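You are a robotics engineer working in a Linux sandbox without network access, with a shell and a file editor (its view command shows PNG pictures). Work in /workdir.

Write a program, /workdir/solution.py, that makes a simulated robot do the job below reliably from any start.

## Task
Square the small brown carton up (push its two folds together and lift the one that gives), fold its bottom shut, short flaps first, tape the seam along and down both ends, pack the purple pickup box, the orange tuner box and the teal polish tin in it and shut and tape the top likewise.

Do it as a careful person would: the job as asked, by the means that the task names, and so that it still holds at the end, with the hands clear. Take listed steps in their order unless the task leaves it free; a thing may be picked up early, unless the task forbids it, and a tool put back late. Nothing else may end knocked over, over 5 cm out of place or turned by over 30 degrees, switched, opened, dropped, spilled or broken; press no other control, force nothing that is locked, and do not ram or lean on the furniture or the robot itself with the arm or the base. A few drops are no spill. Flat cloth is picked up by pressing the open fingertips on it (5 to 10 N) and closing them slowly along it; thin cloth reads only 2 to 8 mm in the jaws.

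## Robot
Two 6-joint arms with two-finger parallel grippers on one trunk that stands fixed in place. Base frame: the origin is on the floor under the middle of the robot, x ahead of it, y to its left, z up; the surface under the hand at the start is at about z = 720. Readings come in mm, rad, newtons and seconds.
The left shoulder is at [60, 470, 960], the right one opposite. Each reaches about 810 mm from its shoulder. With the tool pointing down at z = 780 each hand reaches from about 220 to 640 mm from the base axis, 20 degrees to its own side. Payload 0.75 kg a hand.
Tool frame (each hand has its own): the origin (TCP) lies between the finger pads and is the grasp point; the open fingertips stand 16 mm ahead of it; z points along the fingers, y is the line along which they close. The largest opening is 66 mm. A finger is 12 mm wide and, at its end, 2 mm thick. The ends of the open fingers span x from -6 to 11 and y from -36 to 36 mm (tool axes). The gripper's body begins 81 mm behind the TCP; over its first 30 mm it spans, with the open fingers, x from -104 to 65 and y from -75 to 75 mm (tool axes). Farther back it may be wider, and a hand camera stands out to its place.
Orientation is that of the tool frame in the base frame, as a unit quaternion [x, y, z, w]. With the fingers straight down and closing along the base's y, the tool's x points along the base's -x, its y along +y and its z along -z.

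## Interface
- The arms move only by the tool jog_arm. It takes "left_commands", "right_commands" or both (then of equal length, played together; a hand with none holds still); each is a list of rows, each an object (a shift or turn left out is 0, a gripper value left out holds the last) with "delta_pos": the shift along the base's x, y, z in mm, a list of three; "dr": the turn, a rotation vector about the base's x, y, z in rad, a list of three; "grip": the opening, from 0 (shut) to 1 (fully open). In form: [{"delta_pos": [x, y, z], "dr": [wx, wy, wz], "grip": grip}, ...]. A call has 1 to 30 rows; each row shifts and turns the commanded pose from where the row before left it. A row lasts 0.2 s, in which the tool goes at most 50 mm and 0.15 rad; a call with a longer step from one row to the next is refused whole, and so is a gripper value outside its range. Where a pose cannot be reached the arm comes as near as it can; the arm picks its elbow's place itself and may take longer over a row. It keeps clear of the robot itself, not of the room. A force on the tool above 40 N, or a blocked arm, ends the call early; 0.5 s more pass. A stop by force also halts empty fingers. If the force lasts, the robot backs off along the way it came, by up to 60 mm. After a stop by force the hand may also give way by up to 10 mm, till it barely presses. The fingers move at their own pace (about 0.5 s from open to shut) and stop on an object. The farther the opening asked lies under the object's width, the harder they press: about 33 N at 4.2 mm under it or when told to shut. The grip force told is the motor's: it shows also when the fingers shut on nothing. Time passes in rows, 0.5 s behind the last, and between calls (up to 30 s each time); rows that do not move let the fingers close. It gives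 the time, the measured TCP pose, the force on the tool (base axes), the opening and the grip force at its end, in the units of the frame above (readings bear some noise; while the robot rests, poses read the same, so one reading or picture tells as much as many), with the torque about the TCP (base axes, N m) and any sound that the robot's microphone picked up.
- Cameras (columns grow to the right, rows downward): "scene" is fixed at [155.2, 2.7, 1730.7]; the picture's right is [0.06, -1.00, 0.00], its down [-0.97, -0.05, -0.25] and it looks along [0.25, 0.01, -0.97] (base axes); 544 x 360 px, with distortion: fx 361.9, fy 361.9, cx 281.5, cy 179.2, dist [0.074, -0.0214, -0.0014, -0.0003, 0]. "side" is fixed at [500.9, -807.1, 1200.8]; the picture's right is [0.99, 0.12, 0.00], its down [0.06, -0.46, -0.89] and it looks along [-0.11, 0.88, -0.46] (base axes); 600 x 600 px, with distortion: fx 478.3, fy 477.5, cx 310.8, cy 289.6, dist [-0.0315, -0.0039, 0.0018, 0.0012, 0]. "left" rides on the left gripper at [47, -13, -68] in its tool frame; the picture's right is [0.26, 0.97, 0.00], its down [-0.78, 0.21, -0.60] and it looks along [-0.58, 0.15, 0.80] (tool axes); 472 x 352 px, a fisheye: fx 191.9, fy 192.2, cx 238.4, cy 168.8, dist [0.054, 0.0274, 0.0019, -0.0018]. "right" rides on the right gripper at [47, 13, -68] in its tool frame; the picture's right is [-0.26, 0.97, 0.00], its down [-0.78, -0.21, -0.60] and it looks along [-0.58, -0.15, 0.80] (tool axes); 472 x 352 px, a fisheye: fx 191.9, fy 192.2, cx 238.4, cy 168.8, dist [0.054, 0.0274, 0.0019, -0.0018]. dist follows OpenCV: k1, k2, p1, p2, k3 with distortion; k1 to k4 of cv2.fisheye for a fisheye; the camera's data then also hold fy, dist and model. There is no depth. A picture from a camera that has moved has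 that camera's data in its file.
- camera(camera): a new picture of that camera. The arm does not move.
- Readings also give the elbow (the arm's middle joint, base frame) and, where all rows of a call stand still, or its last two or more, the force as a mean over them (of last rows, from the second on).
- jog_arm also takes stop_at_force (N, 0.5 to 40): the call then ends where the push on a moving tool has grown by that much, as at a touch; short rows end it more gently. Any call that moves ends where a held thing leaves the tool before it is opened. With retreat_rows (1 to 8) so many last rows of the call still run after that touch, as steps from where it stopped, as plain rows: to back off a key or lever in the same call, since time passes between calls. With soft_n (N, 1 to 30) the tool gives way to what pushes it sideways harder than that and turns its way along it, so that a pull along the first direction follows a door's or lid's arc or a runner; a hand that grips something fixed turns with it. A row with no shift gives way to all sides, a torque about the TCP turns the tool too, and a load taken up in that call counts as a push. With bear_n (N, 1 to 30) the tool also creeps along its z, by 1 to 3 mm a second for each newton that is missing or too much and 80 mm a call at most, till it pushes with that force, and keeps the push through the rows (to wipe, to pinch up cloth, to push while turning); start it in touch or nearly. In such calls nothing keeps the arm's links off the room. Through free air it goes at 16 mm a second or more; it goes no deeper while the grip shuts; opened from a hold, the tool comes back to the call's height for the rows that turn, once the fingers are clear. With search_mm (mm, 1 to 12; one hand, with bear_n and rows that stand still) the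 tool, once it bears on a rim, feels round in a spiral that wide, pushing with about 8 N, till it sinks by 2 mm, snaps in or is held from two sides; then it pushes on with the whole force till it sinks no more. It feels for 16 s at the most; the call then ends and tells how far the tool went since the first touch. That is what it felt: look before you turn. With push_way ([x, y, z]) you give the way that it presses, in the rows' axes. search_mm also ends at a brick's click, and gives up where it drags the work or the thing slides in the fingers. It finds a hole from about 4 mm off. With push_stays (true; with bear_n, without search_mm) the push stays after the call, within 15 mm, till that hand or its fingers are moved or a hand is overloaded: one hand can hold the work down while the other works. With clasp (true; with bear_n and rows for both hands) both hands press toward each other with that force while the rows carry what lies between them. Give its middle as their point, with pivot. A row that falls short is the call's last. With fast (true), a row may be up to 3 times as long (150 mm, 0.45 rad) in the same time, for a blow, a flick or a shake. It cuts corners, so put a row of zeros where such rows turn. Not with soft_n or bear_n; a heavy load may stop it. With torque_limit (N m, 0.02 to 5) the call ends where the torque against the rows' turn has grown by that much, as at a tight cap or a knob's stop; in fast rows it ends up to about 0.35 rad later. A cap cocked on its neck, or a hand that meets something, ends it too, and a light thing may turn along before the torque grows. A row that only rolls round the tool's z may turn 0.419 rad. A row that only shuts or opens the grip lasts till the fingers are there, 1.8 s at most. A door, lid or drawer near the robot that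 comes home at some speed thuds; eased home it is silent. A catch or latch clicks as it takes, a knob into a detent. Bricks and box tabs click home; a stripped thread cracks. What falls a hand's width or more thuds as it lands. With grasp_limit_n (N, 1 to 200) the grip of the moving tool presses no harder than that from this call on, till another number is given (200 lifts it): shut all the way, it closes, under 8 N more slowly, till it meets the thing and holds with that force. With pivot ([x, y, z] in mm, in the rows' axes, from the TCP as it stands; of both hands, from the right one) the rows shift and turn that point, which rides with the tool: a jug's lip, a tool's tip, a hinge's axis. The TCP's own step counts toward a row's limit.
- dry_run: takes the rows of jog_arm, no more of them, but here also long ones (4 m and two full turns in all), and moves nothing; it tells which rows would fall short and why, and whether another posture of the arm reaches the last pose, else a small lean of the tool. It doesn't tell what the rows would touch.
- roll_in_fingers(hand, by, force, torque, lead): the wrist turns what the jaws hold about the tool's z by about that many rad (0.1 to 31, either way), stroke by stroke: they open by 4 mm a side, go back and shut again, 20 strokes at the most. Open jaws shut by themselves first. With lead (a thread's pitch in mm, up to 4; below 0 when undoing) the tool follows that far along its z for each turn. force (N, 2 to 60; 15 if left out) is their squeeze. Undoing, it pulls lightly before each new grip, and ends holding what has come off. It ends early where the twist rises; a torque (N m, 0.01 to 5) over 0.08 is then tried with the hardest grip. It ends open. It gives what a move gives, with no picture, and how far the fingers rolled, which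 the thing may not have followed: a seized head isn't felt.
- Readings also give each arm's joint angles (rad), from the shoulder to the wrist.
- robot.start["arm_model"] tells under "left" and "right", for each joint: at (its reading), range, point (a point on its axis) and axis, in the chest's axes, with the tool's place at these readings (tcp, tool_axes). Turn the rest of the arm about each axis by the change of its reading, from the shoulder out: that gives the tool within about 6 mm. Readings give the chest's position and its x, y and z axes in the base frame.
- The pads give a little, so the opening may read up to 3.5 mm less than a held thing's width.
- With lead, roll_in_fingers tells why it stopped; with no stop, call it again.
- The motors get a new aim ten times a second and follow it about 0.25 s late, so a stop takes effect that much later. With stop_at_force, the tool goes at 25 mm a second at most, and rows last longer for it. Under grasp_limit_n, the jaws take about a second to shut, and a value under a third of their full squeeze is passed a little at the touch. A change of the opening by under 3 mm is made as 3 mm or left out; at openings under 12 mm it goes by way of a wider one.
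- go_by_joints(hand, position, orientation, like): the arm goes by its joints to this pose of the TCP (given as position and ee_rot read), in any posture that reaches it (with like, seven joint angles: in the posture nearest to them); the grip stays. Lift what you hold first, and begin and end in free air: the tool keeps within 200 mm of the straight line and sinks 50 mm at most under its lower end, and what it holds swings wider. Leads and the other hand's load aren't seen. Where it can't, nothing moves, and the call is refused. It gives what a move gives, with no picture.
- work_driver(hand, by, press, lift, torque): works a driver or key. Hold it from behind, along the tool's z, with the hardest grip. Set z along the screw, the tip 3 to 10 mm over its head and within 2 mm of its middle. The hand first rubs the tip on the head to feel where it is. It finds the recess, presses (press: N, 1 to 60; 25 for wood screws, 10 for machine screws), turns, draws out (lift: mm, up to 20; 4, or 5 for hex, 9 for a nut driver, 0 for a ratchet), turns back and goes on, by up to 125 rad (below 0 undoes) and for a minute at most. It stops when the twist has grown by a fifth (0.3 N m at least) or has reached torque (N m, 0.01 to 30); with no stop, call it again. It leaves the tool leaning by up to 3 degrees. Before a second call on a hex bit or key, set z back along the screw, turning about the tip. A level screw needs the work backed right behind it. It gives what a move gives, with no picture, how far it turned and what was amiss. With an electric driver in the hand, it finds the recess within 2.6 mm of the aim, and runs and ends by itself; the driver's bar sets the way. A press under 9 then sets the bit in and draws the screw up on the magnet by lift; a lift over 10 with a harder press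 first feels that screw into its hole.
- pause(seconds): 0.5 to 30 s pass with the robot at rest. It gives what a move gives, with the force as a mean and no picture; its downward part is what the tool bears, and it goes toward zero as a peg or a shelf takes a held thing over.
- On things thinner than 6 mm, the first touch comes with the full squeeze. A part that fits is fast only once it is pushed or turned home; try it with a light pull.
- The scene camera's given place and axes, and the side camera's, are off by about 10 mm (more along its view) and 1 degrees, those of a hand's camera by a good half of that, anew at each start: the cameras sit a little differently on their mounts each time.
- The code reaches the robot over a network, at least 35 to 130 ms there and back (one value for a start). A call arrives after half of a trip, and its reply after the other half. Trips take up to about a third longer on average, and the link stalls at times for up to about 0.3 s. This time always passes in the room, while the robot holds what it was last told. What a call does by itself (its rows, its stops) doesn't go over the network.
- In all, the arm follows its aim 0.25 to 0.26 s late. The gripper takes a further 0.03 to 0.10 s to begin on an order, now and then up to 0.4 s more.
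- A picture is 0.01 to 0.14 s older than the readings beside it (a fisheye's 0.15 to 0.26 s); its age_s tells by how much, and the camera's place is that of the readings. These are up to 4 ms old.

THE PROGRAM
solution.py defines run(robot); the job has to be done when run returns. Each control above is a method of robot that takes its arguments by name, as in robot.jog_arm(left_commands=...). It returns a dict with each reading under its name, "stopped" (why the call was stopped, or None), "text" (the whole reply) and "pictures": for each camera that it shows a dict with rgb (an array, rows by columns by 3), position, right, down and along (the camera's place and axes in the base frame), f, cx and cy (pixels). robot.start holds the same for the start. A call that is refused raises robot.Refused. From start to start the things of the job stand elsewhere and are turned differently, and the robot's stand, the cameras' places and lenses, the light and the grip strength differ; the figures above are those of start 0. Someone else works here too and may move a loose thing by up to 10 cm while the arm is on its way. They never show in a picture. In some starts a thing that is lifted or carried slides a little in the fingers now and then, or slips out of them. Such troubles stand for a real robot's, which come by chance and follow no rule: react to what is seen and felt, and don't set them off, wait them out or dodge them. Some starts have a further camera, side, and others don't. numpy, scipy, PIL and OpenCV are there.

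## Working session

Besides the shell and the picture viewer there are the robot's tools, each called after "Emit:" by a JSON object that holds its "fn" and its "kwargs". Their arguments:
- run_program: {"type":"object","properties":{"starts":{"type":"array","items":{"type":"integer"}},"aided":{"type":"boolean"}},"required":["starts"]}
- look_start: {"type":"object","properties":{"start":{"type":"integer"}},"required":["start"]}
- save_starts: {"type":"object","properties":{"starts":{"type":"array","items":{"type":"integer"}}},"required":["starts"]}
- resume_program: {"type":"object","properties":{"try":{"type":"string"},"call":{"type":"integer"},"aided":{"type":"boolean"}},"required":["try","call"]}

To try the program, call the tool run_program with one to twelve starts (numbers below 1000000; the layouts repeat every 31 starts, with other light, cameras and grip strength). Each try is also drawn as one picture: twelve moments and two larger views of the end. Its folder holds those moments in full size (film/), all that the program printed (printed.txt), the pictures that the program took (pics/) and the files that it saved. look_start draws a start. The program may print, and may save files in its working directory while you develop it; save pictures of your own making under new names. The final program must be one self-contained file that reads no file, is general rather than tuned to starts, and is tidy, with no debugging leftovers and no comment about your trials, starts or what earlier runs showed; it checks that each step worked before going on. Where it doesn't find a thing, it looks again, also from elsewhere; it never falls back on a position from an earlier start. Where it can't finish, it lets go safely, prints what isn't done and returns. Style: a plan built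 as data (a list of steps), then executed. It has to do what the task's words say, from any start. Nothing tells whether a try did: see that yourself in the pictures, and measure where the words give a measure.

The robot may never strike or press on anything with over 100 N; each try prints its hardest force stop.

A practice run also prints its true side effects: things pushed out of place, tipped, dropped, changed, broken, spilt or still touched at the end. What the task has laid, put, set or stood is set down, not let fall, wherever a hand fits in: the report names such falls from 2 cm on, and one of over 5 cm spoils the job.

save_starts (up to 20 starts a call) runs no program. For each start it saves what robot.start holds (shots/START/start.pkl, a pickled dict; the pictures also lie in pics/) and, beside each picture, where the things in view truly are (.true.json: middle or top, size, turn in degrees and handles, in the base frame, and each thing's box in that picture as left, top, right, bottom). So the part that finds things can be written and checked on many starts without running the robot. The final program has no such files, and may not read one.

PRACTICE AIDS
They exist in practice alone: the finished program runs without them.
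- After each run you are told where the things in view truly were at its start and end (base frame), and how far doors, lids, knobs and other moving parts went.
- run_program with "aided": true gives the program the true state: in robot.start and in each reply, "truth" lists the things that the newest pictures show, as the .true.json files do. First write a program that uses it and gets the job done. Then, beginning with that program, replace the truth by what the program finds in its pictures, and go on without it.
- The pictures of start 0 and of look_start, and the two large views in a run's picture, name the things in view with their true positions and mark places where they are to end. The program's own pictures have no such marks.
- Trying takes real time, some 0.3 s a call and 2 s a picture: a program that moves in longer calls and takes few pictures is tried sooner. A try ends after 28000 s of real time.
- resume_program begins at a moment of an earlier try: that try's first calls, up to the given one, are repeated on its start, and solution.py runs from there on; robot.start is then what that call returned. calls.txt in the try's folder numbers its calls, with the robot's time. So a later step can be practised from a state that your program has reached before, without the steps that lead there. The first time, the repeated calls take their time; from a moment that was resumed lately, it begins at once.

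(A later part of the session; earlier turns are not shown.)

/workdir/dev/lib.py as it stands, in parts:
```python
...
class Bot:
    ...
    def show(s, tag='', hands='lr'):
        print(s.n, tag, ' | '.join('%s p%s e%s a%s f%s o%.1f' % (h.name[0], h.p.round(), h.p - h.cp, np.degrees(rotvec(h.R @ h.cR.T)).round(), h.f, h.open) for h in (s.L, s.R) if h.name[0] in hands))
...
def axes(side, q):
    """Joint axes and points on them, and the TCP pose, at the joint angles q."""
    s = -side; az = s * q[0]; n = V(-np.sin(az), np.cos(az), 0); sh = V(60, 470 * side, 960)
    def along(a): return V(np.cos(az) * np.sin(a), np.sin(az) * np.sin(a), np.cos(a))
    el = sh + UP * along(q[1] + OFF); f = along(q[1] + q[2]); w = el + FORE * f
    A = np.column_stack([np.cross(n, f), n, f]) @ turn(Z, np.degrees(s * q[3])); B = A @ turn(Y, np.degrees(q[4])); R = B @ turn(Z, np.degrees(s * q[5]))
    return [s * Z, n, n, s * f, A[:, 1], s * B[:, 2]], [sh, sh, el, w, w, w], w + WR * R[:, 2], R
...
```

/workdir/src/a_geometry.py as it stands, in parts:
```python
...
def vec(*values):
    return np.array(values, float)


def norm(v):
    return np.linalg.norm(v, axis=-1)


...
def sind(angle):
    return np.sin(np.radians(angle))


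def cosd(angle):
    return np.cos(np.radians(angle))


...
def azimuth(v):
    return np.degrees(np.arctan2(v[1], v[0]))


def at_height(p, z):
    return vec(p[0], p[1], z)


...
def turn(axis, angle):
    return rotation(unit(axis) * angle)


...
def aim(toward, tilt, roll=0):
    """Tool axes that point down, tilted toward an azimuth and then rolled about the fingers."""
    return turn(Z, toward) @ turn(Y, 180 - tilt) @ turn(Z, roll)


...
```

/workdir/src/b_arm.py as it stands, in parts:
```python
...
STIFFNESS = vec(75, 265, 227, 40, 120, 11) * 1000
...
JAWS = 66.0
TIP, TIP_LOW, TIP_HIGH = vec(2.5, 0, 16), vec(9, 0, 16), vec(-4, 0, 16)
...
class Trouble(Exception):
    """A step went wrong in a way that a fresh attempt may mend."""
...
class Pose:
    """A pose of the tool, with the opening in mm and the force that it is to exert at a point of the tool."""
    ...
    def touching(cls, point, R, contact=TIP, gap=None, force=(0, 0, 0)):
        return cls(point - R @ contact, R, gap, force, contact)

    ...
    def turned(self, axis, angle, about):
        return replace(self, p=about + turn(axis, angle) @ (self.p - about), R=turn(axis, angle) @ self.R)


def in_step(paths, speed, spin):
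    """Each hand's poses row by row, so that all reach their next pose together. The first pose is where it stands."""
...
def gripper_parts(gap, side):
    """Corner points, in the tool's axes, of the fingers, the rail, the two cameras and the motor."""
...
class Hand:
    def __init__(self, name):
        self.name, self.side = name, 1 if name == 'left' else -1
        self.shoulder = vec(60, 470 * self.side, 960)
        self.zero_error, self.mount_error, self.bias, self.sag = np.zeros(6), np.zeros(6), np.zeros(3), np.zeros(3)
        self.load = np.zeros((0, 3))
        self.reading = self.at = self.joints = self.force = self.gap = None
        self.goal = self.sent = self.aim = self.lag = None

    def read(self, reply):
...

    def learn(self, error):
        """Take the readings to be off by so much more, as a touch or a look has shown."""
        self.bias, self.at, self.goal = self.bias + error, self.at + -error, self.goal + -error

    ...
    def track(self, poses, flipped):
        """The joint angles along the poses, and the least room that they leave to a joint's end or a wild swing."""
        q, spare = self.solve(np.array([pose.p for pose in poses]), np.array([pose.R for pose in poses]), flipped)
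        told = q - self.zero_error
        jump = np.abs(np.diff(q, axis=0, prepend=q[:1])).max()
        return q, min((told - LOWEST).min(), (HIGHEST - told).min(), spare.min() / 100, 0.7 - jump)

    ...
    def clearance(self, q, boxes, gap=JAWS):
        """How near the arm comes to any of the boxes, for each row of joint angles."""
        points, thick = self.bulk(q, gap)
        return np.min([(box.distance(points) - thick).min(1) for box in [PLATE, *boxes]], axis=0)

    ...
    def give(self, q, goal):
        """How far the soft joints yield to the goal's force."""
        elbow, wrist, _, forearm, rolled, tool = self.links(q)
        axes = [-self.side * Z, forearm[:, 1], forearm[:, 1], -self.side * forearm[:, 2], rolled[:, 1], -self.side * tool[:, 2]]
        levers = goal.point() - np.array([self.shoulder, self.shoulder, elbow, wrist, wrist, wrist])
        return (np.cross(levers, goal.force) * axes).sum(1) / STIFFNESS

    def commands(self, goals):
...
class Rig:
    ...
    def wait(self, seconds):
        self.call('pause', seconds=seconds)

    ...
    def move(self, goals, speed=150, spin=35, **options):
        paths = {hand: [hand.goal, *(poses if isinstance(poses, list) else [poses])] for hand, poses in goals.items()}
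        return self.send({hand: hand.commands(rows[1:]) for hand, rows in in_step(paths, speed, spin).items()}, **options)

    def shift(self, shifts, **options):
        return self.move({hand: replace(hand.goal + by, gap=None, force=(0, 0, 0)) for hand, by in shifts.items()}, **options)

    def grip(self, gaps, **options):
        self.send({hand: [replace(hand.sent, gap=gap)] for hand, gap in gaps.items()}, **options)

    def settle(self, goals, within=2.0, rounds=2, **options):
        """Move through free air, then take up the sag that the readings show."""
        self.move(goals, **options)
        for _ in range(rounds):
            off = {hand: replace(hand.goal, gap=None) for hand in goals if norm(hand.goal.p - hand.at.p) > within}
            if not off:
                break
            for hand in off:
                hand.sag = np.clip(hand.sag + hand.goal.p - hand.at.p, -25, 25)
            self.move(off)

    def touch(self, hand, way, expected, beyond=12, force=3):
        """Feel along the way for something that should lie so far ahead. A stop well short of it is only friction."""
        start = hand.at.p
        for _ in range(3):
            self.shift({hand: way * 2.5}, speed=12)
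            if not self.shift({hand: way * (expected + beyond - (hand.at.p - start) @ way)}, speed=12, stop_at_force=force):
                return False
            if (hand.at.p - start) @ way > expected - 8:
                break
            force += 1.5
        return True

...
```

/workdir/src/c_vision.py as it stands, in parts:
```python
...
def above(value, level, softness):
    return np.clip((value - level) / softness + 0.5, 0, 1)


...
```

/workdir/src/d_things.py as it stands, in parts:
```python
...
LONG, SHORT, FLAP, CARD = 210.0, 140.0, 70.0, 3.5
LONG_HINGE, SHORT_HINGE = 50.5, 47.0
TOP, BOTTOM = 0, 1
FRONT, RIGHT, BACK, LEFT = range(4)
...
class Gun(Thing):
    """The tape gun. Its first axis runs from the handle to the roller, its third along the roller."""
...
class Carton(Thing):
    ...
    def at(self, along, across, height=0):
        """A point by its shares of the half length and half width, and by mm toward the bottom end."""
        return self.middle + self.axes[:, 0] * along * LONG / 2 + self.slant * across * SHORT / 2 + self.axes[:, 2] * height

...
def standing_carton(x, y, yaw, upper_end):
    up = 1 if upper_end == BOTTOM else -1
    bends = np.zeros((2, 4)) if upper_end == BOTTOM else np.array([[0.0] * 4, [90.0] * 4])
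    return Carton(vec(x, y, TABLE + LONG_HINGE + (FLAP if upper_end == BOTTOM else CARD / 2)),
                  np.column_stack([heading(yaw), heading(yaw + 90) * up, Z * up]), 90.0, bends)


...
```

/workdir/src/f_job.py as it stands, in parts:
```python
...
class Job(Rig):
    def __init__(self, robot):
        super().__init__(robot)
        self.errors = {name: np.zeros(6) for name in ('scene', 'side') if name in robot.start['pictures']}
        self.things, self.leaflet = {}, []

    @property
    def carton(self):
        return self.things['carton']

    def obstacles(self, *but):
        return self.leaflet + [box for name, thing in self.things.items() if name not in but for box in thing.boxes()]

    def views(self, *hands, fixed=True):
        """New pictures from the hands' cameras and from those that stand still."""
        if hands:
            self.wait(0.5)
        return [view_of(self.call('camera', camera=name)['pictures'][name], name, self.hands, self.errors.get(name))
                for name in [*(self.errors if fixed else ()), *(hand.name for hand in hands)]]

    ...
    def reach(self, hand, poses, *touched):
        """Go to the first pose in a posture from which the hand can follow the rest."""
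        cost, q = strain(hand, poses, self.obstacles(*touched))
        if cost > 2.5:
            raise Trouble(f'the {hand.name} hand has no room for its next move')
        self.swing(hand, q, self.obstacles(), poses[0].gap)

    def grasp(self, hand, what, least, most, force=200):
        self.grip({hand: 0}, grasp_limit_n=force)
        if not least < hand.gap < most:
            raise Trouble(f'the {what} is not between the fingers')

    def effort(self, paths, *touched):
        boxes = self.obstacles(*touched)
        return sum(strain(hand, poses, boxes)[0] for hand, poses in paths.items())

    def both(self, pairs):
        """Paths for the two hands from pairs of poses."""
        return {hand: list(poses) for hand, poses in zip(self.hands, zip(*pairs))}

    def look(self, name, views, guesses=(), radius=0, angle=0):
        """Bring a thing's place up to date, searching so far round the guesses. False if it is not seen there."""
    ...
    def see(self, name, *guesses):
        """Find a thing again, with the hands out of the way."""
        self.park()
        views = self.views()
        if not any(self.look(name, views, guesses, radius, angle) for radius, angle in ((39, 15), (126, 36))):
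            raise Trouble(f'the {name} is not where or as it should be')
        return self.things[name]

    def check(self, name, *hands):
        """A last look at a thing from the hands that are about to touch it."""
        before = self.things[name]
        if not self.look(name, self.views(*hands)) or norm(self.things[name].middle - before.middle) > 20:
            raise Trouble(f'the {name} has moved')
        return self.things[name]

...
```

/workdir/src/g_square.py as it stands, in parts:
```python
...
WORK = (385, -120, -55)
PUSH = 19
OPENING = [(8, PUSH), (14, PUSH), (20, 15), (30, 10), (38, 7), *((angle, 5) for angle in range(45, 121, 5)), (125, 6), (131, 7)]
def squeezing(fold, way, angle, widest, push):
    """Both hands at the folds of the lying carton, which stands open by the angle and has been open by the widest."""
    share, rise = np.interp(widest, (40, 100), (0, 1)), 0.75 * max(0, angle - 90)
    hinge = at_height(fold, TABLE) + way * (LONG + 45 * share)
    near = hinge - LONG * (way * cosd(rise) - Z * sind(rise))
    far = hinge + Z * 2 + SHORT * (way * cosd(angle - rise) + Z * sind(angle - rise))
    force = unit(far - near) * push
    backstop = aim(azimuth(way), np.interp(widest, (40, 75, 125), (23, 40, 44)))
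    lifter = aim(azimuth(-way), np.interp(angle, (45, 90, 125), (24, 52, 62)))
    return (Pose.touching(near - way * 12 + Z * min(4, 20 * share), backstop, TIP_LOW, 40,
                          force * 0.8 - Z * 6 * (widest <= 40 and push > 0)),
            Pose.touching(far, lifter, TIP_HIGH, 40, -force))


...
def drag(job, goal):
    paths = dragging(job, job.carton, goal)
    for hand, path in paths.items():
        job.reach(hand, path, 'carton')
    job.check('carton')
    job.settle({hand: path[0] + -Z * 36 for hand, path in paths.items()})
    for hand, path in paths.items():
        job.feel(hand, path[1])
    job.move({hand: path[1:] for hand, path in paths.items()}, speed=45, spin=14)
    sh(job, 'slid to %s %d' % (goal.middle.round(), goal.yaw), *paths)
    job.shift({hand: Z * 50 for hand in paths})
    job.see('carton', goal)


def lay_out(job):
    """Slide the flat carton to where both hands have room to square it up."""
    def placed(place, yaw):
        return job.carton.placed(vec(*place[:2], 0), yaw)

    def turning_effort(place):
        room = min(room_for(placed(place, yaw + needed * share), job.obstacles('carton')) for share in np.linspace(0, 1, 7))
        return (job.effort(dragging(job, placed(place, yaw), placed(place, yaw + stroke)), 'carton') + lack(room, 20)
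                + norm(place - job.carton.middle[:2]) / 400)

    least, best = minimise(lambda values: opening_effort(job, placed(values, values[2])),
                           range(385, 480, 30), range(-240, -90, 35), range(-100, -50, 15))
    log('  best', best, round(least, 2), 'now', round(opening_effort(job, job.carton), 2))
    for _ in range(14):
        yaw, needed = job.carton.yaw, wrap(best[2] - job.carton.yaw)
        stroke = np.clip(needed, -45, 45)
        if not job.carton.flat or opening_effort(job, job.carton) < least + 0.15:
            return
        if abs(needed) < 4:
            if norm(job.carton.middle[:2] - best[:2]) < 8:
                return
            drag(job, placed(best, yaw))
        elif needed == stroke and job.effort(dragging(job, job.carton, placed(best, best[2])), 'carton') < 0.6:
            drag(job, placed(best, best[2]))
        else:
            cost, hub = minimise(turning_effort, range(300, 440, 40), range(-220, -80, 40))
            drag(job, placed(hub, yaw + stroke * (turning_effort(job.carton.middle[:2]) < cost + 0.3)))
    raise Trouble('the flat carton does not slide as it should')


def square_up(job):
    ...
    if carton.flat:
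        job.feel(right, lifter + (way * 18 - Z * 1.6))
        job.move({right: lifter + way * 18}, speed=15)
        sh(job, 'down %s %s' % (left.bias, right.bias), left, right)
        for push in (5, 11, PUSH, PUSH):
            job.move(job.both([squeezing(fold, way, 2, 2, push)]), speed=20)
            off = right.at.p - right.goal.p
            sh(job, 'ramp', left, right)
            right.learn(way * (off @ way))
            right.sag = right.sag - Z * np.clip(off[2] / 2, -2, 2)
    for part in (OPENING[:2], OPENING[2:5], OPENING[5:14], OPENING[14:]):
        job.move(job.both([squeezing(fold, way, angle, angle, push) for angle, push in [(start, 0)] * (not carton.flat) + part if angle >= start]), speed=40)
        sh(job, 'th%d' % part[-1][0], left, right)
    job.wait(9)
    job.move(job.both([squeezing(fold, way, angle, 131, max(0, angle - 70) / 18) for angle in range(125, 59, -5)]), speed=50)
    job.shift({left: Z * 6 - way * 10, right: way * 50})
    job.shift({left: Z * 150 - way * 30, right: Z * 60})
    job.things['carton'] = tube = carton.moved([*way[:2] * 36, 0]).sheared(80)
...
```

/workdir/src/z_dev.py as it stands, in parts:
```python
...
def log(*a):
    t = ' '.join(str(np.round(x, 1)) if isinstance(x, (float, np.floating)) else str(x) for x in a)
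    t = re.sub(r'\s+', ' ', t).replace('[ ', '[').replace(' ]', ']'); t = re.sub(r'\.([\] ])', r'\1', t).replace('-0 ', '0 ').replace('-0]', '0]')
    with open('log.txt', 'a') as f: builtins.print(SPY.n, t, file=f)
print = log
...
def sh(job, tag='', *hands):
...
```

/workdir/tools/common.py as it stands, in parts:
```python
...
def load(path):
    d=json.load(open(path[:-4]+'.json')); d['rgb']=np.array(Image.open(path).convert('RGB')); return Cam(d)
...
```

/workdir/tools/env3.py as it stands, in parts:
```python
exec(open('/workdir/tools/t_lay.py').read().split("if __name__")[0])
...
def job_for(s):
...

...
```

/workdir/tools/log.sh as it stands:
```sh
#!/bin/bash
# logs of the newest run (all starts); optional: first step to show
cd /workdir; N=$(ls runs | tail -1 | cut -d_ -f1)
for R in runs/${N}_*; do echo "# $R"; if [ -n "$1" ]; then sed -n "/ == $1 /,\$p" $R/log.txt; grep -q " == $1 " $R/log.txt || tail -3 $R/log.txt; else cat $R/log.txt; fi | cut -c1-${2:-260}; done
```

```bash
cd /workdir; tools/log.sh 1 200
```

```text
# runs/065_start0
48 == 1 square the carton up t103
48  best [437.5 -187.5 -85] 0.0 now 1.8
51  look carton m0.65 n197 err [0 0 0] th0 C[366 -161 726] d-82 th2
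57 slid to [438 -188 726] -82 r e[-10 14 -1] f[-9 -2 18] C[428 -172 726] d-82 th2
61  look carton m0.63 n245 err [0 0 0] th0 C[429 -174 726] d-82 th2
68  look carton m0.63 n345 err [0 0 0] th0 C[429 -174 726] d-82 th2
76 down [0 0 0] [0 0 -3.9] l e[0 0 0] f[-1 0 0] o40 r e[-3 0 -1] f[3 1 -3] o40 C[429 -174 726] d-82 th2
77 ramp l e[-5 0 0] f[2 -1 1] o40 r e[-4 -1 -1] f[3 -5 -2] o40 C[426 -162 726] d-82 th2
78 ramp l e[-3 1 2] f[-1 10 -1] o40 r e[-4 0 0] f[4 -11 0] o40 C[427 -162 726] d-83 th2
79 ramp l e[-26 -31 13] f[1 -2 -2] o40 r e[-20 47 3] f[1 1 -1] o40 C[416 -112 726] d-81 th2
80 ramp l e[-24 -31 14] f[0 -1 -1] o40 r e[-18 39 0] f[-2 -4 2] o40 C[405 -68 726] d-93 th2
81 th14 l e[-17 -30 21] f[-2 2 4] o40 r e[-15 21 -6] f[2 -7 -5] o40 C[413 -41 736] d-96 tip3 th2
82 th38 l e[-17 -17 12] f[-2 -4 9] o40 r e[-10 14 -4] f[0 0 -2] o40 C[414 -39 726] d-97 th2
83 th85 l e[-3 -9 14] f[-1 2 2] o40 r e[-8 7 -8] f[0 0 1] o40 C[418 -38 726] d-100 th2
84 th131 l e[-8 -12 7] f[0 -1 -2] o40 r e[-10 12 -5] f[-2 -2 2] o40 C[418 -38 726] d-100 th2
92  look carton m0.27 n250 err [-12 -75 2] th79 C[416 -35 726] d-100 th2
92  look carton m0.29 n251 err [-12 -74 1] th80 C[416 -35 726] d-100 th2
92 FAILED Trouble('the carton is not where or as it should be') [('square_up', 1384), ('see', 1173)] [(57, 'carton'), (77, 'carton'), (79, 'carton'), (80, 'carton'), (80, 'orange tuner box'), (80, 'te
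97  l e[-3 1 8] f[1 1 1] r e[-3 0 2] f[1 0 1] C[416 -35 726] d-100 th2
# runs/065_start17
48 == 1 square the carton up t101
48  best [441.2 -183.1 -88.8] 0.3 now 449.2
51  look carton m0.69 n280 err [0 0 0] th0 C[363 -148 726] d129 th2
57 slid to [400 -145 726] 128 r e[-13 10 0] f[-9 -4 19] C[388 -135 726] d129 th2
61  look carton m0.68 n363 err [0 0 -1] th0 C[389 -136 726] d129 th2
64  look carton m0.72 n279 err [0 -1 0] th0 C[389 -136 726] d129 th2
70 slid to [400 -145 726] 128 r e[-12 7 0] f[-8 -4 14] C[391 -135 726] d129 th2
74  look carton m0.68 n363 err [-1 -1 0] th0 C[393 -136 726] d129 th2
77  look carton m0.72 n280 err [-1 -1 0] th0 C[393 -136 726] d129 th2
83 slid to [400 -145 726] 128 r e[-10 7 0] f[-2 3 12] C[393 -136 726] d129 th2
87  look carton m0.68 n363 err [0 0 0] th0 C[393 -136 726] d129 th2
90  look carton m0.73 n278 err [-1 -1 0] th0 C[393 -136 726] d129 th2
95 slid to [400 -145 726] 128 r e[-4 8 0] f[2 5 11] C[394 -136 726] d129 th2
99  look carton m0.68 n363 err [0 -1 -1] th0 C[393 -138 726] d129 th2
102  look carton m0.73 n280 err [0 -1 0] th0 C[393 -138 726] d129 th2
107 slid to [400 -145 726] 128 r e[-4 7 0] f[-2 1 9] C[393 -138 726] d129 th2
111  look carton m0.68 n363 err [-1 -1 0] th0 C[393 -139 726] d129 th2
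114  look carton m0.72 n279 err [-1 -1 0] th0 C[393 -139 726] d129 th2
120 slid to [400 -145 726] 128 r e[-7 7 0] f[-7 -4 12] C[396 -138 726] d129 th2
124  look carton m0.68 n362 err [0 -1 -1] th0 C[396 -138 726] d129 th2
127  look carton m0.74 n277 err [-1 -1 0] th0 C[396 -138 726] d129 th2
132 slid to [400 -145 726] 128 r e[-5 8 0] f[1 4 4] C[396 -139 726] d129 th2
136  look carton m0.69 n363 err [0 0 0] th0 C[396 -140 726] d129 th2
139  look carton m0.73 n282 err [-1 -1 0] th0 C[396 -140 726] d129 th2
145 slid to [400 -145 726] 128 r e[-7 4 0] f[-5 -2 11] C[396 -140 726] d129 th2
149  look carton m0.68 n363 err [0 0 0] th0 C[396 -141 726] d129 th2
152  look carton m0.73 n282 err [0 -1 0] th0 C[396 -141 726] d129 th2
157 slid to [400 -145 726] 128 r e[-3 4 0] f[0 3 4] C[396 -141 726] d129 th2
161  look carton m0.68 n363 err [0 -1 -1] th0 C[396 -142 726] d129 th2
164  look carton m0.72 n283 err [-1 -1 0] th0 C[396 -142 726] d129 th2
170 slid to [400 -145 726] 128 r e[-6 3 0] f[-6 -4 13] C[396 -141 726] d129 th2
174  look carton m0.69 n363 err [0 0 -1] th0 C[396 -141 726] d129 th2
177  look carton m0.73 n281 err [-1 -1 0] th0 C[396 -141 726] d129 th2
182 slid to [400 -145 726] 128 r e[-1 5 0] f[-3 -1 7] C[396 -141 726] d129 th2
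186  look carton m0.68 n363 err [-1 0 0] th0 C[396 -142 726] d129 th2
189  look carton m0.72 n282 err [-1 -1 0] th0 C[396 -142 726] d129 th2
195 slid to [400 -145 726] 128 r e[-8 4 0] f[-8 -7 17] C[397 -141 726] d129 th2
199  look carton m0.68 n362 err [0 -1 0] th0 C[397 -141 726] d129 th2
202  look carton m0.74 n276 err [-1 -1 0] th0 C[397 -141 726] d129 th2
207 slid to [400 -145 726] 128 r e[-2 4 0] f[1 3 3] C[397 -141 726] d130 th2
211  look carton m0.69 n362 err [0 -1 -1] th0 C[397 -141 726] d130 th2
214  look carton m0.74 n279 err [-1 -1 0] th0 C[397 -141 726] d130 th2
219 slid to [400 -145 726] 129 r e[0 2 0] f[-1 -1 1] C[397 -142 726] d130 th2
223  look carton m0.68 n363 err [-1 0 0] th0 C[397 -143 726] d130 th2
223 FAILED Trouble('the flat carton does not slide as it should') [('square_up', 1357), ('lay_out', 1349)] [(57, 'carton')]
228  l e[4 14 15] f[0 0 0] r e[1 5 5] f[1 0 1] C[397 -143 726] d130 th2
# runs/065_start21
48 == 1 square the carton up t102
48  best [422.5 -209.4 -77.5] 1.3 now 5.4
51  look carton m0.65 n205 err [0 0 0] th0 C[481 -230 726] d-87 th2
56 slid to [400 -200 726] -87 r e[3 -7 0] f[4 1 2] C[419 -208 726] d-92 th2
60  look carton m0.59 n235 err [0 0 0] th0 C[419 -208 726] d-92 th2
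64  look carton m0.52 n168 err [1 0 0] th0 C[419 -208 726] d-92 th2
72 slid to [422 -209 726] -77 l e[-3 2 -1] f[-2 2 6] r e[0 -3 0] f[-9 -4 20] o64 C[423 -210 727] d-77 th2
77  look carton m0.66 n239 err [1 0 0] th0 C[423 -209 726] d-77 th2
84  look carton m0.59 n386 err [1 0 0] th0 C[423 -209 726] d-77 th2
91 down [0 0 -1.7] [0 0 0.6] l e[0 0 0] f[-1 0 1] o40 r e[-1 0 1] f[3 0 -2] o40 C[423 -209 726] d-77 th2
92 ramp l e[-1 -1 0] f[2 -1 5] o40 r e[-2 4 1] f[5 -3 -4] o40 C[420 -199 726] d-77 th2
93 ramp l e[0 -1 0] f[-1 9 0] o40 r e[-1 0 1] f[5 -11 -1] o40 C[421 -199 726] d-78 th2
94 ramp l e[3 1 0] f[-2 18 0] o40 r e[-2 1 1] f[6 -22 2] o40 C[422 -197 726] d-78 th2
95 ramp l e[3 1 0] f[-2 17 2] o40 r e[-2 0 1] f[3 -21 5] o40 C[422 -197 726] d-78 th2
96 th14 l e[4 1 0] f[-5 18 -2] o40 r e[1 0 1] f[6 -18 0] o40 C[423 -194 741] d-78 th14
97 th38 l e[3 1 0] f[1 3 10] o40 r e[1 -2 0] f[0 -6 0] o40 C[420 -183 766] d-78 th37
98 th85 l e[5 3 0] f[-4 9 1] o40 r e[4 2 5] f[2 -2 8] o40 C[419 -164 798] d-78 tip3 th88
99 th131 l e[4 0 -2] f[-3 8 -2] o40 r e[0 1 -2] f[2 -8 3] o40 C[419 -172 849] d-77 tip33 th135
107  look carton m0.54 n255 err [1 5 -1] th-4 C[418 -175 793] d-77 th90
107 == 2 stand it on end t245
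114  look carton m0.50 n337 err [1 3 -1] th-2 C[419 -175 793] d-77 th90
118 pinched r e[-3 -2 -3] f[1 0 1] o2 C[419 -172 794] d-79 th88
123 low r e[1 0 0] f[0 1 -2] o2 C[392 -107 845] d-43 tip2 th75
125 down r e[1 -1 -2] f[0 1 1] o35 C[394 -108 841] d-43 th76
131  look carton m0.59 n302 err [1 2 0] th-1 [-1 -2 -1 0] C[394 -108 841] d-43 th76
131 == end t279 cpu27 [(56, 'carton'), (72, 'carton'), (98, 'carton'), (99, 'carton'), (101, 'carton'), (119, 'carton'), (120, 'carton'), (121, 'carton')]
# runs/065_start30
48 == 1 square the carton up t101
48  best [463.8 -126.2 -90.6] 0.2 now 22.1
52  look carton m0.61 n189 err [0 0 0] th0 C[323 -184 726] d-122 th2
60 slid to [464 -126 726] -90 l e[-9 -1 -3] f[-4 2 7] r e[2 2 1] f[-11 -5 22] o64 C[465 -123 726] d-88 th2
65  look carton m0.70 n240 err [0 -2 -1] th0 C[465 -123 726] d-88 th2
72  look carton m0.67 n392 err [-1 -2 0] th0 C[465 -123 726] d-88 th2
80 down [0 0 -2.7] [0 0 3.8] l e[0 0 0] f[-2 2 1] o40 r e[-6 0 1] f[4 1 -2] o40 C[465 -123 726] d-88 th2
81 ramp l e[-2 -2 0] f[5 -1 2] o40 r e[-2 -2 4] f[-4 -6 2] o40 C[465 -114 726] d-88 th2
82 ramp l e[-2 -1 0] f[-2 10 -2] o40 r e[-1 1 4] f[0 -10 0] o40 C[468 -113 726] d-87 th2
83 ramp l e[-1 -1 1] f[-4 19 0] o40 r e[0 2 4] f[-2 -18 2] o40 C[471 -112 727] d-86 th2
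84 ramp l e[-1 0 1] f[-5 21 3] o40 r e[0 0 2] f[-5 -22 9] o40 C[471 -112 726] d-86 th2
85 th14 l e[0 -1 3] f[-2 18 -2] o40 r e[-1 -3 -4] f[4 -17 0] o40 C[471 -112 739] d-87 th12
86 th38 l e[-1 1 0] f[0 6 8] o40 r e[0 -6 -4] f[0 -8 0] o40 C[469 -100 764] d-86 th34
87 th85 l e[11 8 2] f[-3 11 2] o40 r e[2 -1 3] f[2 -3 11] o40 C[476 -75 799] d-88 tip3 th86
88 th131 l e[5 0 -2] f[-1 8 -4] o40 r e[-2 1 -5] f[-2 -8 2] o40 C[471 -85 850] d-87 tip33 th135
96  look carton m0.55 n245 err [-1 -4 -1] th-1 C[468 -89 794] d-88 th91
96 == 2 stand it on end t221
103  look carton m0.55 n316 err [0 -3 -1] th0 C[468 -89 794] d-88 th91
106 pinched r e[1 3 2] f[1 0 -1] o2 C[469 -84 794] d-88 th91
111 low r e[2 0 2] f[-1 0 -4] o2 C[404 -95 849] d-38 tip3 th75
113 down r e[2 -1 4] f[0 -2 -1] o36 C[403 -102 841] d-38 th76
119  look carton m0.57 n272 err [0 -2 -1] th1 [2 -2 0 3] C[403 -102 841] d-38 th76
119 == end t255 cpu26 [(71, 'carton'), (87, 'carton'), (88, 'carton'), (90, 'carton'), (107, 'carton'), (108, 'carton'), (109, 'carton')]
```

```bash
cd /workdir; tail -4 runs/059*/solution.py | cut -c1-200; tail -22 runs/059*/log.txt | cut -c1-230; tail -5 runs/053*/solution.py | cut -c1-250; tail -6 runs/056*/solution.py | cut -c1-250
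```

```text
    b.call('pause', seconds=3); run(B3[:1], 'loose', v=6); run(B3[1:], 'out', v=10); look(); run(C0, 'over'); settle(C0[1]); b.snap('side'); run(C1[:3], 'long', 0.6, v=6); run(C1[3:], 'long', v=6); b.
RESUME=(56,414)
def main(b):
    close_flaps(b, true_carton(b))
{(0, 48): np.float64(-0.41), (0, 54): np.float64(0.18), (0, 60): np.float64(0.11), (-8, 48): np.float64(-0.42), (-8, 54): np.float64(-0.09), (-8, 60): np.float64(0.14), (8, 48): np.float64(-0.78), (8, 54): np.float64(-0.83), (8, 6
   by joints [  55.   12.  109. -125.   -8.  120.] -1.94 0.15
{(0, 48): np.float64(-0.14), (0, 54): np.float64(-0.06), (0, 60): np.float64(-0.02), (-8, 48): np.float64(-0.08), (-8, 54): np.float64(-0.0), (-8, 60): np.float64(0.04), (8, 48): np.float64(-0.29), (8, 54): np.float64(-0.19), (8, 
   ? ik left margin 0.77 jump 0.70 [ 55.5  23.  113.9 -32.4 -12.6  26.9] [345.   14.3 876.2]
421 short 30 l p[366. -27. 872.] e[-0.  7. -9.] f[-4.  6.  4.] o0 | r p[ 452. -216.  860.] e[ 11. -15.  -3.] f[ 6. -4.  0.] o0 Carton([ 410. -117.  772.] d-64 e3[   0.    0. -100.] th89.6) kb=90 fb=90 lb=90 lt=28 rb=90 rt=13
422 short l p[377. -51. 828.] e[-0.  2. -0.] f[0. 1. 5.] o0 | r p[ 438. -188.  828.] e[ 1.  2. 12.] f[-1.  1.  6.] o0 Carton([ 410. -117.  772.] d-64 e3[   0.    0. -100.] th89.6) kb=90 fb=90 lb=90 lt=107 rb=90 rt=97
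424 out l p[406.  41. 870.] e[-4.  4. -8.] f[-2.  3.  1.] o66 | r p[ 406. -274.  860.] e[ 0.  1. -3.] f[ 3. -0. -2.] o66 Carton([ 410. -117.  772.] d-64 e3[  -0.    0. -100.] th89.6) kb=90 fb=90 lb=90 lt=62 rb=90 rt=56
428 fork l p[436. -11. 825.] e[-3.  2. -1.] f[-0. -0.  6.] o66 | r p[ 382. -217.  836.] e[ 6. -0. 11.] f[ 1. -0.  6.] o66 Carton([ 410. -117.  772.] d-64 e3[   0.    0. -100.] th89.6) kb=90 fb=90 lb=90 lt=114 rb=90 rt=88
429 fork l p[437. -14. 826.] e[-3.  2. -4.] f[-1.  2.  4.] o66 | r p[ 378. -213.  831.] e[ 3.  3. 11.] f[-0.  1.  6.] o66 Carton([ 410. -117.  772.] d-64 e3[   0.    0. -100.] th89.6) kb=90 fb=90 lb=90 lt=110 rb=90 rt=99
   ? ik left margin 0.48 jump 0.68 [ 49.3  39.4  92.  -72.7  -9.5  58.8] [437.9 -17.1 832.2]
431 roll25 l p[439. -15. 841.] e[10.  7. -3.] f[3. 0. 6.] o65 | r p[ 388. -213.  843.] e[ 3.  1. 11.] f[-2. -1.  8.] o65 Carton([ 410. -117.  772.] d-64 e3[   0.    0. -100.] th89.6) kb=90 fb=90 lb=90 lt=108 rb=90 rt=99
432 roll40 l p[424. -23. 851.] e[22. 16.  2.] f[ 6. -0.  4.] o62 | r p[ 400. -210.  849.] e[ 1. -3. 11.] f[-9. -6. 10.] o61 Carton([ 411. -117.  772.] d-63 e3[   0.    0. -100.] th89.6) kb=90 kt=12 fb=90 ft=6 lb=90 lt=98 rb=90 rt=
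433 roll52 l p[416. -27. 856.] e[25. 17.  9.] f[ 0. 10. 13.] o52 | r p[ 410. -207.  850.] e[ 2. -5. 13.] f[-10.  -8.  15.] o52 Carton([ 411. -116.  772.] d-62 e3[  -0.    0. -100.] th89.6) kb=90 kt=26 fb=90 ft=20 lb=90 lt=90 rb=90
434 roll62 l p[407. -32. 857.] e[28. 18. 18.] f[-6. 18. 23.] o41 | r p[ 420. -203.  848.] e[ 4. -8. 16.] f[-12. -11.  20.] o42 Carton([ 412. -116.  772.] d-61 e3[   0.    0. -100.] th89.6) kb=90 kt=39 fb=90 ft=34 lb=90 lt=86 rb=90
435 roll70 l p[400. -36. 856.] e[26. 15. 27.] f[-8. 21. 30.] o31 | r p[ 425. -199.  844.] e[ 5. -8. 19.] f[-13. -12.  22.] o31 Carton([ 412. -117.  772.] d-61 e3[   0.    0. -100.] th89.7) kb=90 kt=51 fb=90 ft=45 lb=90 lt=87 rb=90
   ! 436 stopped in row 2 (left hand): the force on the tool passed its limit at 42 N (the readings are from after the stop); the commanded pose is now the measured one []
                                           ^^^^^^^^^^^^^^^^^^^^^^^^^^^^^^^^
RuntimeError: stopped in row 2 (left hand): the force on the tool passed its limit at 42 N (the readings are from after the stop); the commanded pose is now the measured one

    run([(spot, az1, TABLE + h, 180)], F, rise=0, pitch=33, v=4); run([(spot, az1, TABLE + h, 180)], 0, 130, 0, 33, v=6)
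    b.go(L=(L.cp + Z * 200, None), R=(R.cp + Z * 200, None)); sh(b, 'clear'); b.snap('side', 'scene')
RESUME=(47,260)
def main(b):
    turn_over(b, true_carton(b), (385, -130), -68, -64)
    b.go(R=(None, None, 1)); b.go(R=(h.cp + Z * 30 - e1 * 10 * np.sign(along), None), v=6); b.go(R=(h.cp + Z * 180, None)); sh(b, 'out', 'r'); irep(b, name)
RESUME=(54,305)
def main(b):
    for name, along, lam in (('purple pickup box', 47, 20), ('orange tuner box', -47, 20), ('teal polish tin', 0, 0)):
        if along != 47: relay(b, name, (275, 55), 65); b.snap('scene')
        pack(b, name, along, lam); b.go(R=(V(400, -300, 1040), None)); b.snap('scene')
```

```bash
cd /workdir; python3 - <<'E'
s=open('src/g_square.py').read()
s=s.replace("PUSH = 19","PUSH = 18")
s=s.replace("(23, 40, 44)))","(18, 40, 44)))").replace("force * 0.8 - Z * 6 * (widest <= 40 and push > 0)","force * 0.75 - Z * min(14, 1.5 * push) * (widest <= 40)")
s=s.replace("    job.move({hand: path[1:] for hand, path in paths.items()}, speed=45, spin=14)","    job.settle({hand: path[1:] for hand, path in paths.items()}, within=4, speed=45, spin=14)")
s=s.replace("    job.shift({hand: Z * 50 for hand in paths})","    job.release(*paths)\n    job.shift({hand: Z * 50 for hand in paths})")
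s=s.replace("(turning_effort(job.carton.middle[:2]) < cost + 0.3)","(norm(job.carton.middle[:2] - hub) < 16 or turning_effort(job.carton.middle[:2]) < cost + 0.3)")
s=s.replace('''            right.learn(way * (off @ way))
''','''            if left.at.p[2] > left.goal.p[2] + 5 or norm(left.at.p - left.goal.p) > 20:
                raise Trouble('the left fingers have slipped over the fold')
            right.learn(way * (off @ way))
''')
open('src/g_square.py','w').write(s)

s=open('src/b_arm.py').read()
s=s.replace("        self.load = np.zeros((0, 3))\n","        self.load, self.weight = np.zeros((0, 3)), 0.0\n")
s=s.replace('''        """How far the soft joints yield to the goal's force."""''','''        """How far the soft joints yield to the goal's force and to the weight of the load."""''')
s=s.replace('''        levers = goal.point() - np.array([self.shoulder, self.shoulder, elbow, wrist, wrist, wrist])
        return (np.cross(levers, goal.force) * axes).sum(1) / STIFFNESS
''','''        pivots = np.array([self.shoulder, self.shoulder, elbow, wrist, wrist, wrist])
        moments = np.cross(goal.point() - pivots, goal.force)
        if self.weight:
            moments += np.cross(goal.point(self.load.mean(0)) - pivots, Z * self.weight)
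        return (moments * axes).sum(1) / STIFFNESS
''')
s=s.replace('''    def learn(self, error):''','''    @property
    def miss(self):
        """How far the point of contact lies from where it was sent."""
        return self.at.point(self.goal.contact) - self.goal.point()

    def learn(self, error):''')
a=s.index('    def settle('); b=s.index('    def touch(')
s=s[:a]+'''    def settle(self, goals, within=2.0, rounds=2, **options):
        """Move, then take up the sag that the readings show."""
        self.move(goals, **options)
        for _ in range(rounds):
            off = {hand: replace(hand.goal, gap=None) for hand in goals if norm(hand.miss) > within}
            if not off:
                break
            for hand in off:
                hand.sag = np.clip(hand.sag - hand.miss, -30, 30)
            self.move(off)

    def release(self, *hands):
        """Stop pushing, and stay where the hands are."""
        for hand in hands:
            hand.sag = np.zeros(3)
        self.move({hand: hand.at for hand in hands}, speed=60)

'''+s[b:]
open('src/b_arm.py','w').write(s)
E
cat > src/h_flaps.py <<'E'


# ---------------------------------------------------------------------------------------------------------------------
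# Folding the upper flaps of the standing carton
# ---------------------------------------------------------------------------------------------------------------------
HANDED = 1
STANCES = list(product((0, -8, 8), (54, 48, 60)))


def pinching(carton, roll):
    """The hand's pose with the right short flap between its fingers, from above."""
    hinge, out = carton.hinge(RIGHT)
    return Pose(hinge + Z * (FLAP - 20), aim(azimuth(out) + roll, 0), 36)


def set_in_place(job, goal, bend):
    """Carry the carton by a short flap to the goal. Bending that flap in makes the walls stand square."""
    def path(carton, roll):
        pinch, end = pinching(carton, roll), pinching(goal, roll)
        hinge, out = goal.hinge(RIGHT)
        bent = [replace(end.turned(np.cross(out, Z), angle, hinge), force=-Z * 3) for angle in np.linspace(0, bend, 5)]
        return [pinch + Z * 60, pinch, pinch + Z * 14, end + Z * 14, end, *bent]

    hand = job.right
    roll = min((90, -90), key=lambda roll: job.effort({hand: path(job.carton, roll)}, 'carton'))
    job.reach(hand, path(job.carton, roll), 'carton')
    _, pinch, *rest = path(job.check('carton', hand), roll)
    job.settle({hand: pinch + Z * 45}, speed=70)
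    job.move({hand: pinch}, speed=60)
    job.grasp(hand, 'flap', 0.3, 8)
    lifted, over, down, *bent = [replace(pose, gap=None) for pose in rest]
    job.settle({hand: [lifted, over]}, speed=60, spin=20)
    job.move({hand: down}, speed=25)
    sh(job, 'down', hand)
    if bend:
        job.move({hand: bent}, spin=18)
        job.wait(2)
        sh(job, 'bent', hand)
        job.move({hand: [bent[3], replace(bent[2], force=(0, 0, 0))]}, spin=18)
    job.grip({hand: 40})
    job.shift({hand: -hand.at.R[:, 2] * 80}, speed=80)
    return job.see('carton', goal.bent(0, bend / 2, 0, 0))


def from_end(carton, hand, stance, depth, side, height, roll=0, gap=0, force=(0, 0, 0)):
    """A hand that reaches in from its own end of the carton, swerved and tilted by the stance.

    Its inner fingertip lies so far in from that end, in from the hand's own long flap, and above the hinges."""
    along = carton.axes[:, 0] * hand.side
    inward = np.cross(Z, along) * HANDED
    R = aim(azimuth(along) + stance[0], stance[1])
    point = carton.middle + along * (depth - LONG / 2) + inward * (side - SHORT / 2) + Z * (LONG_HINGE + height)
    return Pose.touching(point, turn(np.cross(Z, inward), roll) @ R, TIP + Y * np.sign(R[:, 1] @ inward) * gap / 2, gap,
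                         along * force[0] + inward * force[1] - Z * force[2])


def short_push(carton, hand, stance):
    arc = [from_end(carton, hand, stance, 45 * sind(bend) - 5 * cosd(bend), 70, 45 * cosd(bend) + 7 * sind(bend) - 3.5,
                    force=(push * cosd(bend), 0, push * sind(bend)))
           for bend, push in ((0, 3), (15, 6), (30, 5), (50, 4), (70, 4), (90, 4), (104, 4))]
    return [from_end(carton, hand, stance, -35, 70, 90), from_end(carton, hand, stance, -25, 70, 42), *arc,
            from_end(carton, hand, stance, 5, 70, 45), from_end(carton, hand, stance, -35, 70, 90)]


def forking(carton, hand, stance):
    """Open fingers astride a long flap: the inner one holds the short flap down, the outer one rolls the long flap over."""
    def on_rim(roll, gap, side, push):
        pose = from_end(carton, hand, stance, 38, side, 0, roll, gap, (0, push, 14))
        finger = gripper_parts(gap, hand.side)[0 if pose.contact[1] > 0 else 1] @ pose.R.T + pose.p - pose.point()
        tips, roots, along = finger[:4], finger[8:12], carton.axes[:, 0] * hand.side
        share = (-38 - tips @ along) / ((roots - tips) @ along)
        return pose + -Z * ((tips + (roots - tips) * share[:, None])[:, 2].min() + 2)

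    return [from_end(carton, hand, stance, *place, gap=JAWS) for place in ((-35, 34, 90), (-25, 34, 36), (20, 34, 30))] + [
        on_rim(*stage) for stage in ((0, 66, 34, 0), (22, 66, 35, 1), (36, 64, 37, 4), (46, 57, 39, 5), (54, 46, 42, 4),
                                     (58, 35, 44, 3), (60, 24, 46, 2))] + [
        from_end(carton, hand, stance, depth, 48, height, 56, 60) for depth, height in ((38, 9), (-30, 14), (-40, 70))]


def long_push(carton, hand, stance):
    stance = (stance[0], stance[1] - 8)
    arc = [from_end(carton, hand, stance, 100, 46 * sind(bend) - 4 * cosd(bend), 46 * cosd(bend) + 7 * sind(bend),
                    force=(0, push * cosd(bend), push * sind(bend)))
           for bend, push in ((15, 0), (30, 2), (45, 4), (60, 5), (75, 6), (90, 8))]
    return [from_end(carton, hand, stance, 70, -20, 120), from_end(carton, hand, stance, 100, -12, 55), *arc,
            from_end(carton, hand, stance, 100, 5, 60), from_end(carton, hand, stance, 60, -10, 130)]


def take_stance(job, moves):
    """Bring both hands to where they can best make the moves, and give their paths after a last look."""
    stances = {}
    for hand in job.hands:
        stances[hand] = min(STANCES, key=lambda stance: job.effort({hand: moves(job.carton, hand, stance)}, 'carton')
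                            + STANCES.index(stance) / 50)
        job.reach(hand, moves(job.carton, hand, stances[hand]), 'carton')
    log('  stances', *stances.values())
    carton = job.check('carton', *job.hands)
    return list(zip(*(moves(carton, hand, stances[hand]) for hand in job.hands)))


def follow(job, pairs, bearing=False, **options):
    """Move both hands on, then make up for how far each has been pushed aside. Bearing hands find their own height."""
    job.move(job.both(pairs), **options)
    sh(job, '', *job.hands)
    for hand in job.hands:
        hand.sag = hand.sag - np.clip(at_height(hand.miss, 0) * 0.6, -8, 8)
        if bearing:
            hand.learn(Z * np.clip(hand.miss[2], -5, 5))


def fold_short_flaps(job):
    goal = standing_carton(*WORK, job.carton.upper_end)
    if abs(job.carton.shear - 90) > 4 or job.carton.upper_end == BOTTOM and job.carton.bends[BOTTOM, RIGHT] < 12:
        if abs(set_in_place(job, goal, 44).shear - 90) > 5:
            raise Trouble('the walls do not stand square')
    _, ready, *arc, back, clear = take_stance(job, short_push)
    job.settle(job.both([ready]))
    follow(job, arc[:3], speed=25)
    follow(job, arc[3:], speed=40)
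    job.wait(4)
    job.release(*job.hands)
    job.move(job.both([back, clear]), speed=80)
    bends = job.see('carton', job.carton.bent(0, 58, 0, 58)).bends[job.carton.upper_end]
    if min(bends[[LEFT, RIGHT]]) < 42:
        raise Trouble('a short flap has not stayed folded')


def fold_long_flaps(job):
    if min(job.carton.bends[job.carton.upper_end, [FRONT, BACK]]) < 27:
        _, ready, over, down, *rolls, loose, out, clear = take_stance(job, forking)
        job.settle(job.both([ready]))
        job.move(job.both([over]), speed=50)
        for pair in [down, down, *rolls, rolls[-1]]:
            follow(job, [pair], bearing=True, speed=35, spin=20)
        job.views()
        job.wait(5)
        for hand in job.hands:
            hand.sag = hand.sag / 2
        job.move(job.both([loose]), speed=30)
        sh(job, 'loose', *job.hands)
        job.move(job.both([out, clear]), speed=60)
        job.see('carton', *(job.carton.bent(*bends) for bends in ((33, 84, 33, 84), (15, 70, 15, 70))))
    _, ready, *arc, back, clear = take_stance(job, long_push)
    job.settle(job.both([ready]))
    for part in (arc[:2], arc[2:4], arc[4:]):
        follow(job, part, speed=30)
    job.wait(5)
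    job.release(*job.hands)
    job.move(job.both([back, clear]), speed=80)
    bends = job.see('carton', *(job.carton.bent(*bends) for bends in ((54, 87, 54, 87), (30, 80, 30, 80)))).bends[job.carton.upper_end]
    if min(bends[[FRONT, BACK]]) < 42:
        raise Trouble('a long flap has not stayed folded')
E
cat > /tmp/a.py <<'E'
exec(open('/workdir/tools/env3.py').read())
job = job_for(0); job.things={'carton':job.carton}; job.leaflet=[]
L,R=job.hands
def gun_axes(travel, lean):
    u, w = -(Z*cosd(lean) + travel*sind(lean)), Z*sind(lean) - travel*cosd(lean)
    return np.column_stack([u, w, np.cross(u, w)])
def held_gun(b):
    G=np.column_stack([vec(cosd(b),0,sind(b)),-Y,vec(sind(b),0,-cosd(b))]); return Gun(-G@Gun.GRIP,G)
def rolling(carton, held, along, height, lean, press=(0,0)):
    travel = -carton.axes[:,0]
    return Pose.touching(carton.middle + Z*(LONG_HINGE + CARD/2 + height) + travel*along, gun_axes(travel, lean) @ held.axes.T, held.point(*Gun.ROLLER), 20, travel*press[0] - Z*press[1])
def tape(c,b):
    P=[rolling(c,held_gun(b),*a) for a in ((-160,20,-10),(-140,-55,-15),(-119,-55,-15,(7,0)),(-116,8,-8),(0,11,0),(55,11,5),(92,11,50),(125,2,52),(119,-60,52,(-8,0)),(119,-60,30),(160,-50,25),(170,40,25))]
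    q,room=R.track(in_step({R:P},200,50)[R],False); q2,room2=R.track(in_step({R:P},200,50)[R],True)
    return '%5.2f%s'%(max(room,room2),'f' if room2>room else ' ')+'%3d'%R.clearance(q if room>room2 else q2,[],20).min()
def best(moves,h,c): return min(job.effort({h:moves(c,h,s)},'carton') for s in STANCES)
print('x y yaw | A l r | B+ l r | B- l r | C+ l r| tape b=10,35,55')
for end in (BOTTOM,TOP):
 for x,y in ((350,-130),(385,-100),(385,-140),(420,-120),(400,-170)):
  for yaw in (-45,-58):
    c=standing_carton(x,y,yaw,end); o=[]
    for m,HANDED in ((short_push,1),(forking,1),(forking,-1),(long_push,1)): o.append('%4.1f %4.1f |'%(min(99,best(m,L,c)),min(99,best(m,R,c))))
    print(end,x,y,yaw,'|',*o,*[tape(c,b) for b in (10,35,55)])
E
python3 /tmp/a.py
```

```text
x y yaw | A l r | B+ l r | B- l r | C+ l r| tape b=10,35,55
1 350 -130 -45 |  0.0  0.0 |  0.0  1.8 |  0.0  3.4 |  0.0  0.0 |  0.23f 69  0.36  92  0.34 110
1 350 -130 -58 |  0.0  0.0 |  0.0  0.0 |  0.0  0.4 |  0.0  0.0 |  0.21f 69  0.31  92 -0.33 108
1 385 -100 -45 |  0.0  0.0 |  0.0  5.0 |  0.0  6.0 |  0.0  2.6 |  0.28f 69  0.40  92  0.08 110
1 385 -100 -58 |  0.0  0.0 |  0.0  0.1 |  0.0  0.7 |  0.0  0.0 |  0.29f 69  0.03  92 -0.63 103
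1 385 -140 -45 |  0.0  0.0 |  0.0  4.6 |  0.0  7.5 |  0.0  0.6 |  0.24f 69  0.35  92  0.46 110
1 385 -140 -58 |  0.0  0.0 |  0.0  0.3 |  0.0  1.1 |  0.0  0.0 |  0.26f 69  0.35  92 -0.24 110
1 420 -120 -45 |  0.0  0.4 |  0.0 12.8 |  0.0 10.0 |  0.0  7.2 |  0.20f 69  0.33  92  0.26 110
1 420 -120 -58 |  0.0  0.0 |  0.0  1.2 |  0.0  2.0 |  0.0  0.6 |  0.30f 72  0.20  93 -0.46 106
1 400 -170 -45 |  0.0  0.0 |  0.5  5.5 |  0.0  8.8 |  1.0  0.8 |  0.11f 69  0.25  92  0.44 110
1 400 -170 -58 |  0.0  0.0 |  0.0  0.7 |  0.0  1.9 |  0.0  0.0 |  0.25f 69  0.36  92  0.03 110
0 350 -130 -45 |  0.0  0.0 |  2.2  0.4 |  1.1  1.7 |  0.0  0.0 |  0.37f  0 -0.01  24  0.36  41
0 350 -130 -58 |  0.0  0.0 |  1.5  0.0 |  0.4  0.0 |  0.0  0.0 |  0.39f  0 -0.18  24 -0.17  41
0 385 -100 -45 |  0.0  0.0 |  0.4  2.4 |  0.6  4.8 |  0.0  0.6 |  0.36f  0  0.13  24  0.24  41
0 385 -100 -58 |  0.0  0.0 |  0.3  0.0 |  0.0  0.1 |  0.0  0.0 |  0.31f  0 -0.05  24 -0.48  39
0 385 -140 -45 |  0.0  0.0 |  0.7  2.1 |  0.4  4.3 |  0.0  0.0 |  0.34f  0 -0.03  24  0.41  41
0 385 -140 -58 |  0.0  0.0 |  0.6  0.0 |  0.0  0.2 |  0.0  0.0 |  0.41f  0 -0.08  24 -0.08  41
0 420 -120 -45 |  0.0  0.0 |  0.1  8.2 |  0.0  7.6 |  0.0  3.4 |  0.32f  0  0.12  24  0.34  41
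0 420 -120 -58 |  0.0  0.0 |  0.0  0.1 |  0.0  0.8 |  0.0  0.0 |  0.36f  4  0.06  26 -0.31  41
0 400 -170 -45 |  0.0  0.0 |  0.8  3.9 |  0.1  7.1 |  0.2  0.0 |  0.30f  0 -0.03  24  0.39  41
0 400 -170 -58 |  0.0  0.0 |  0.2  0.1 |  0.0  0.7 |  0.0  0.0 |  0.41f  4 -0.00  24  0.20  41
```

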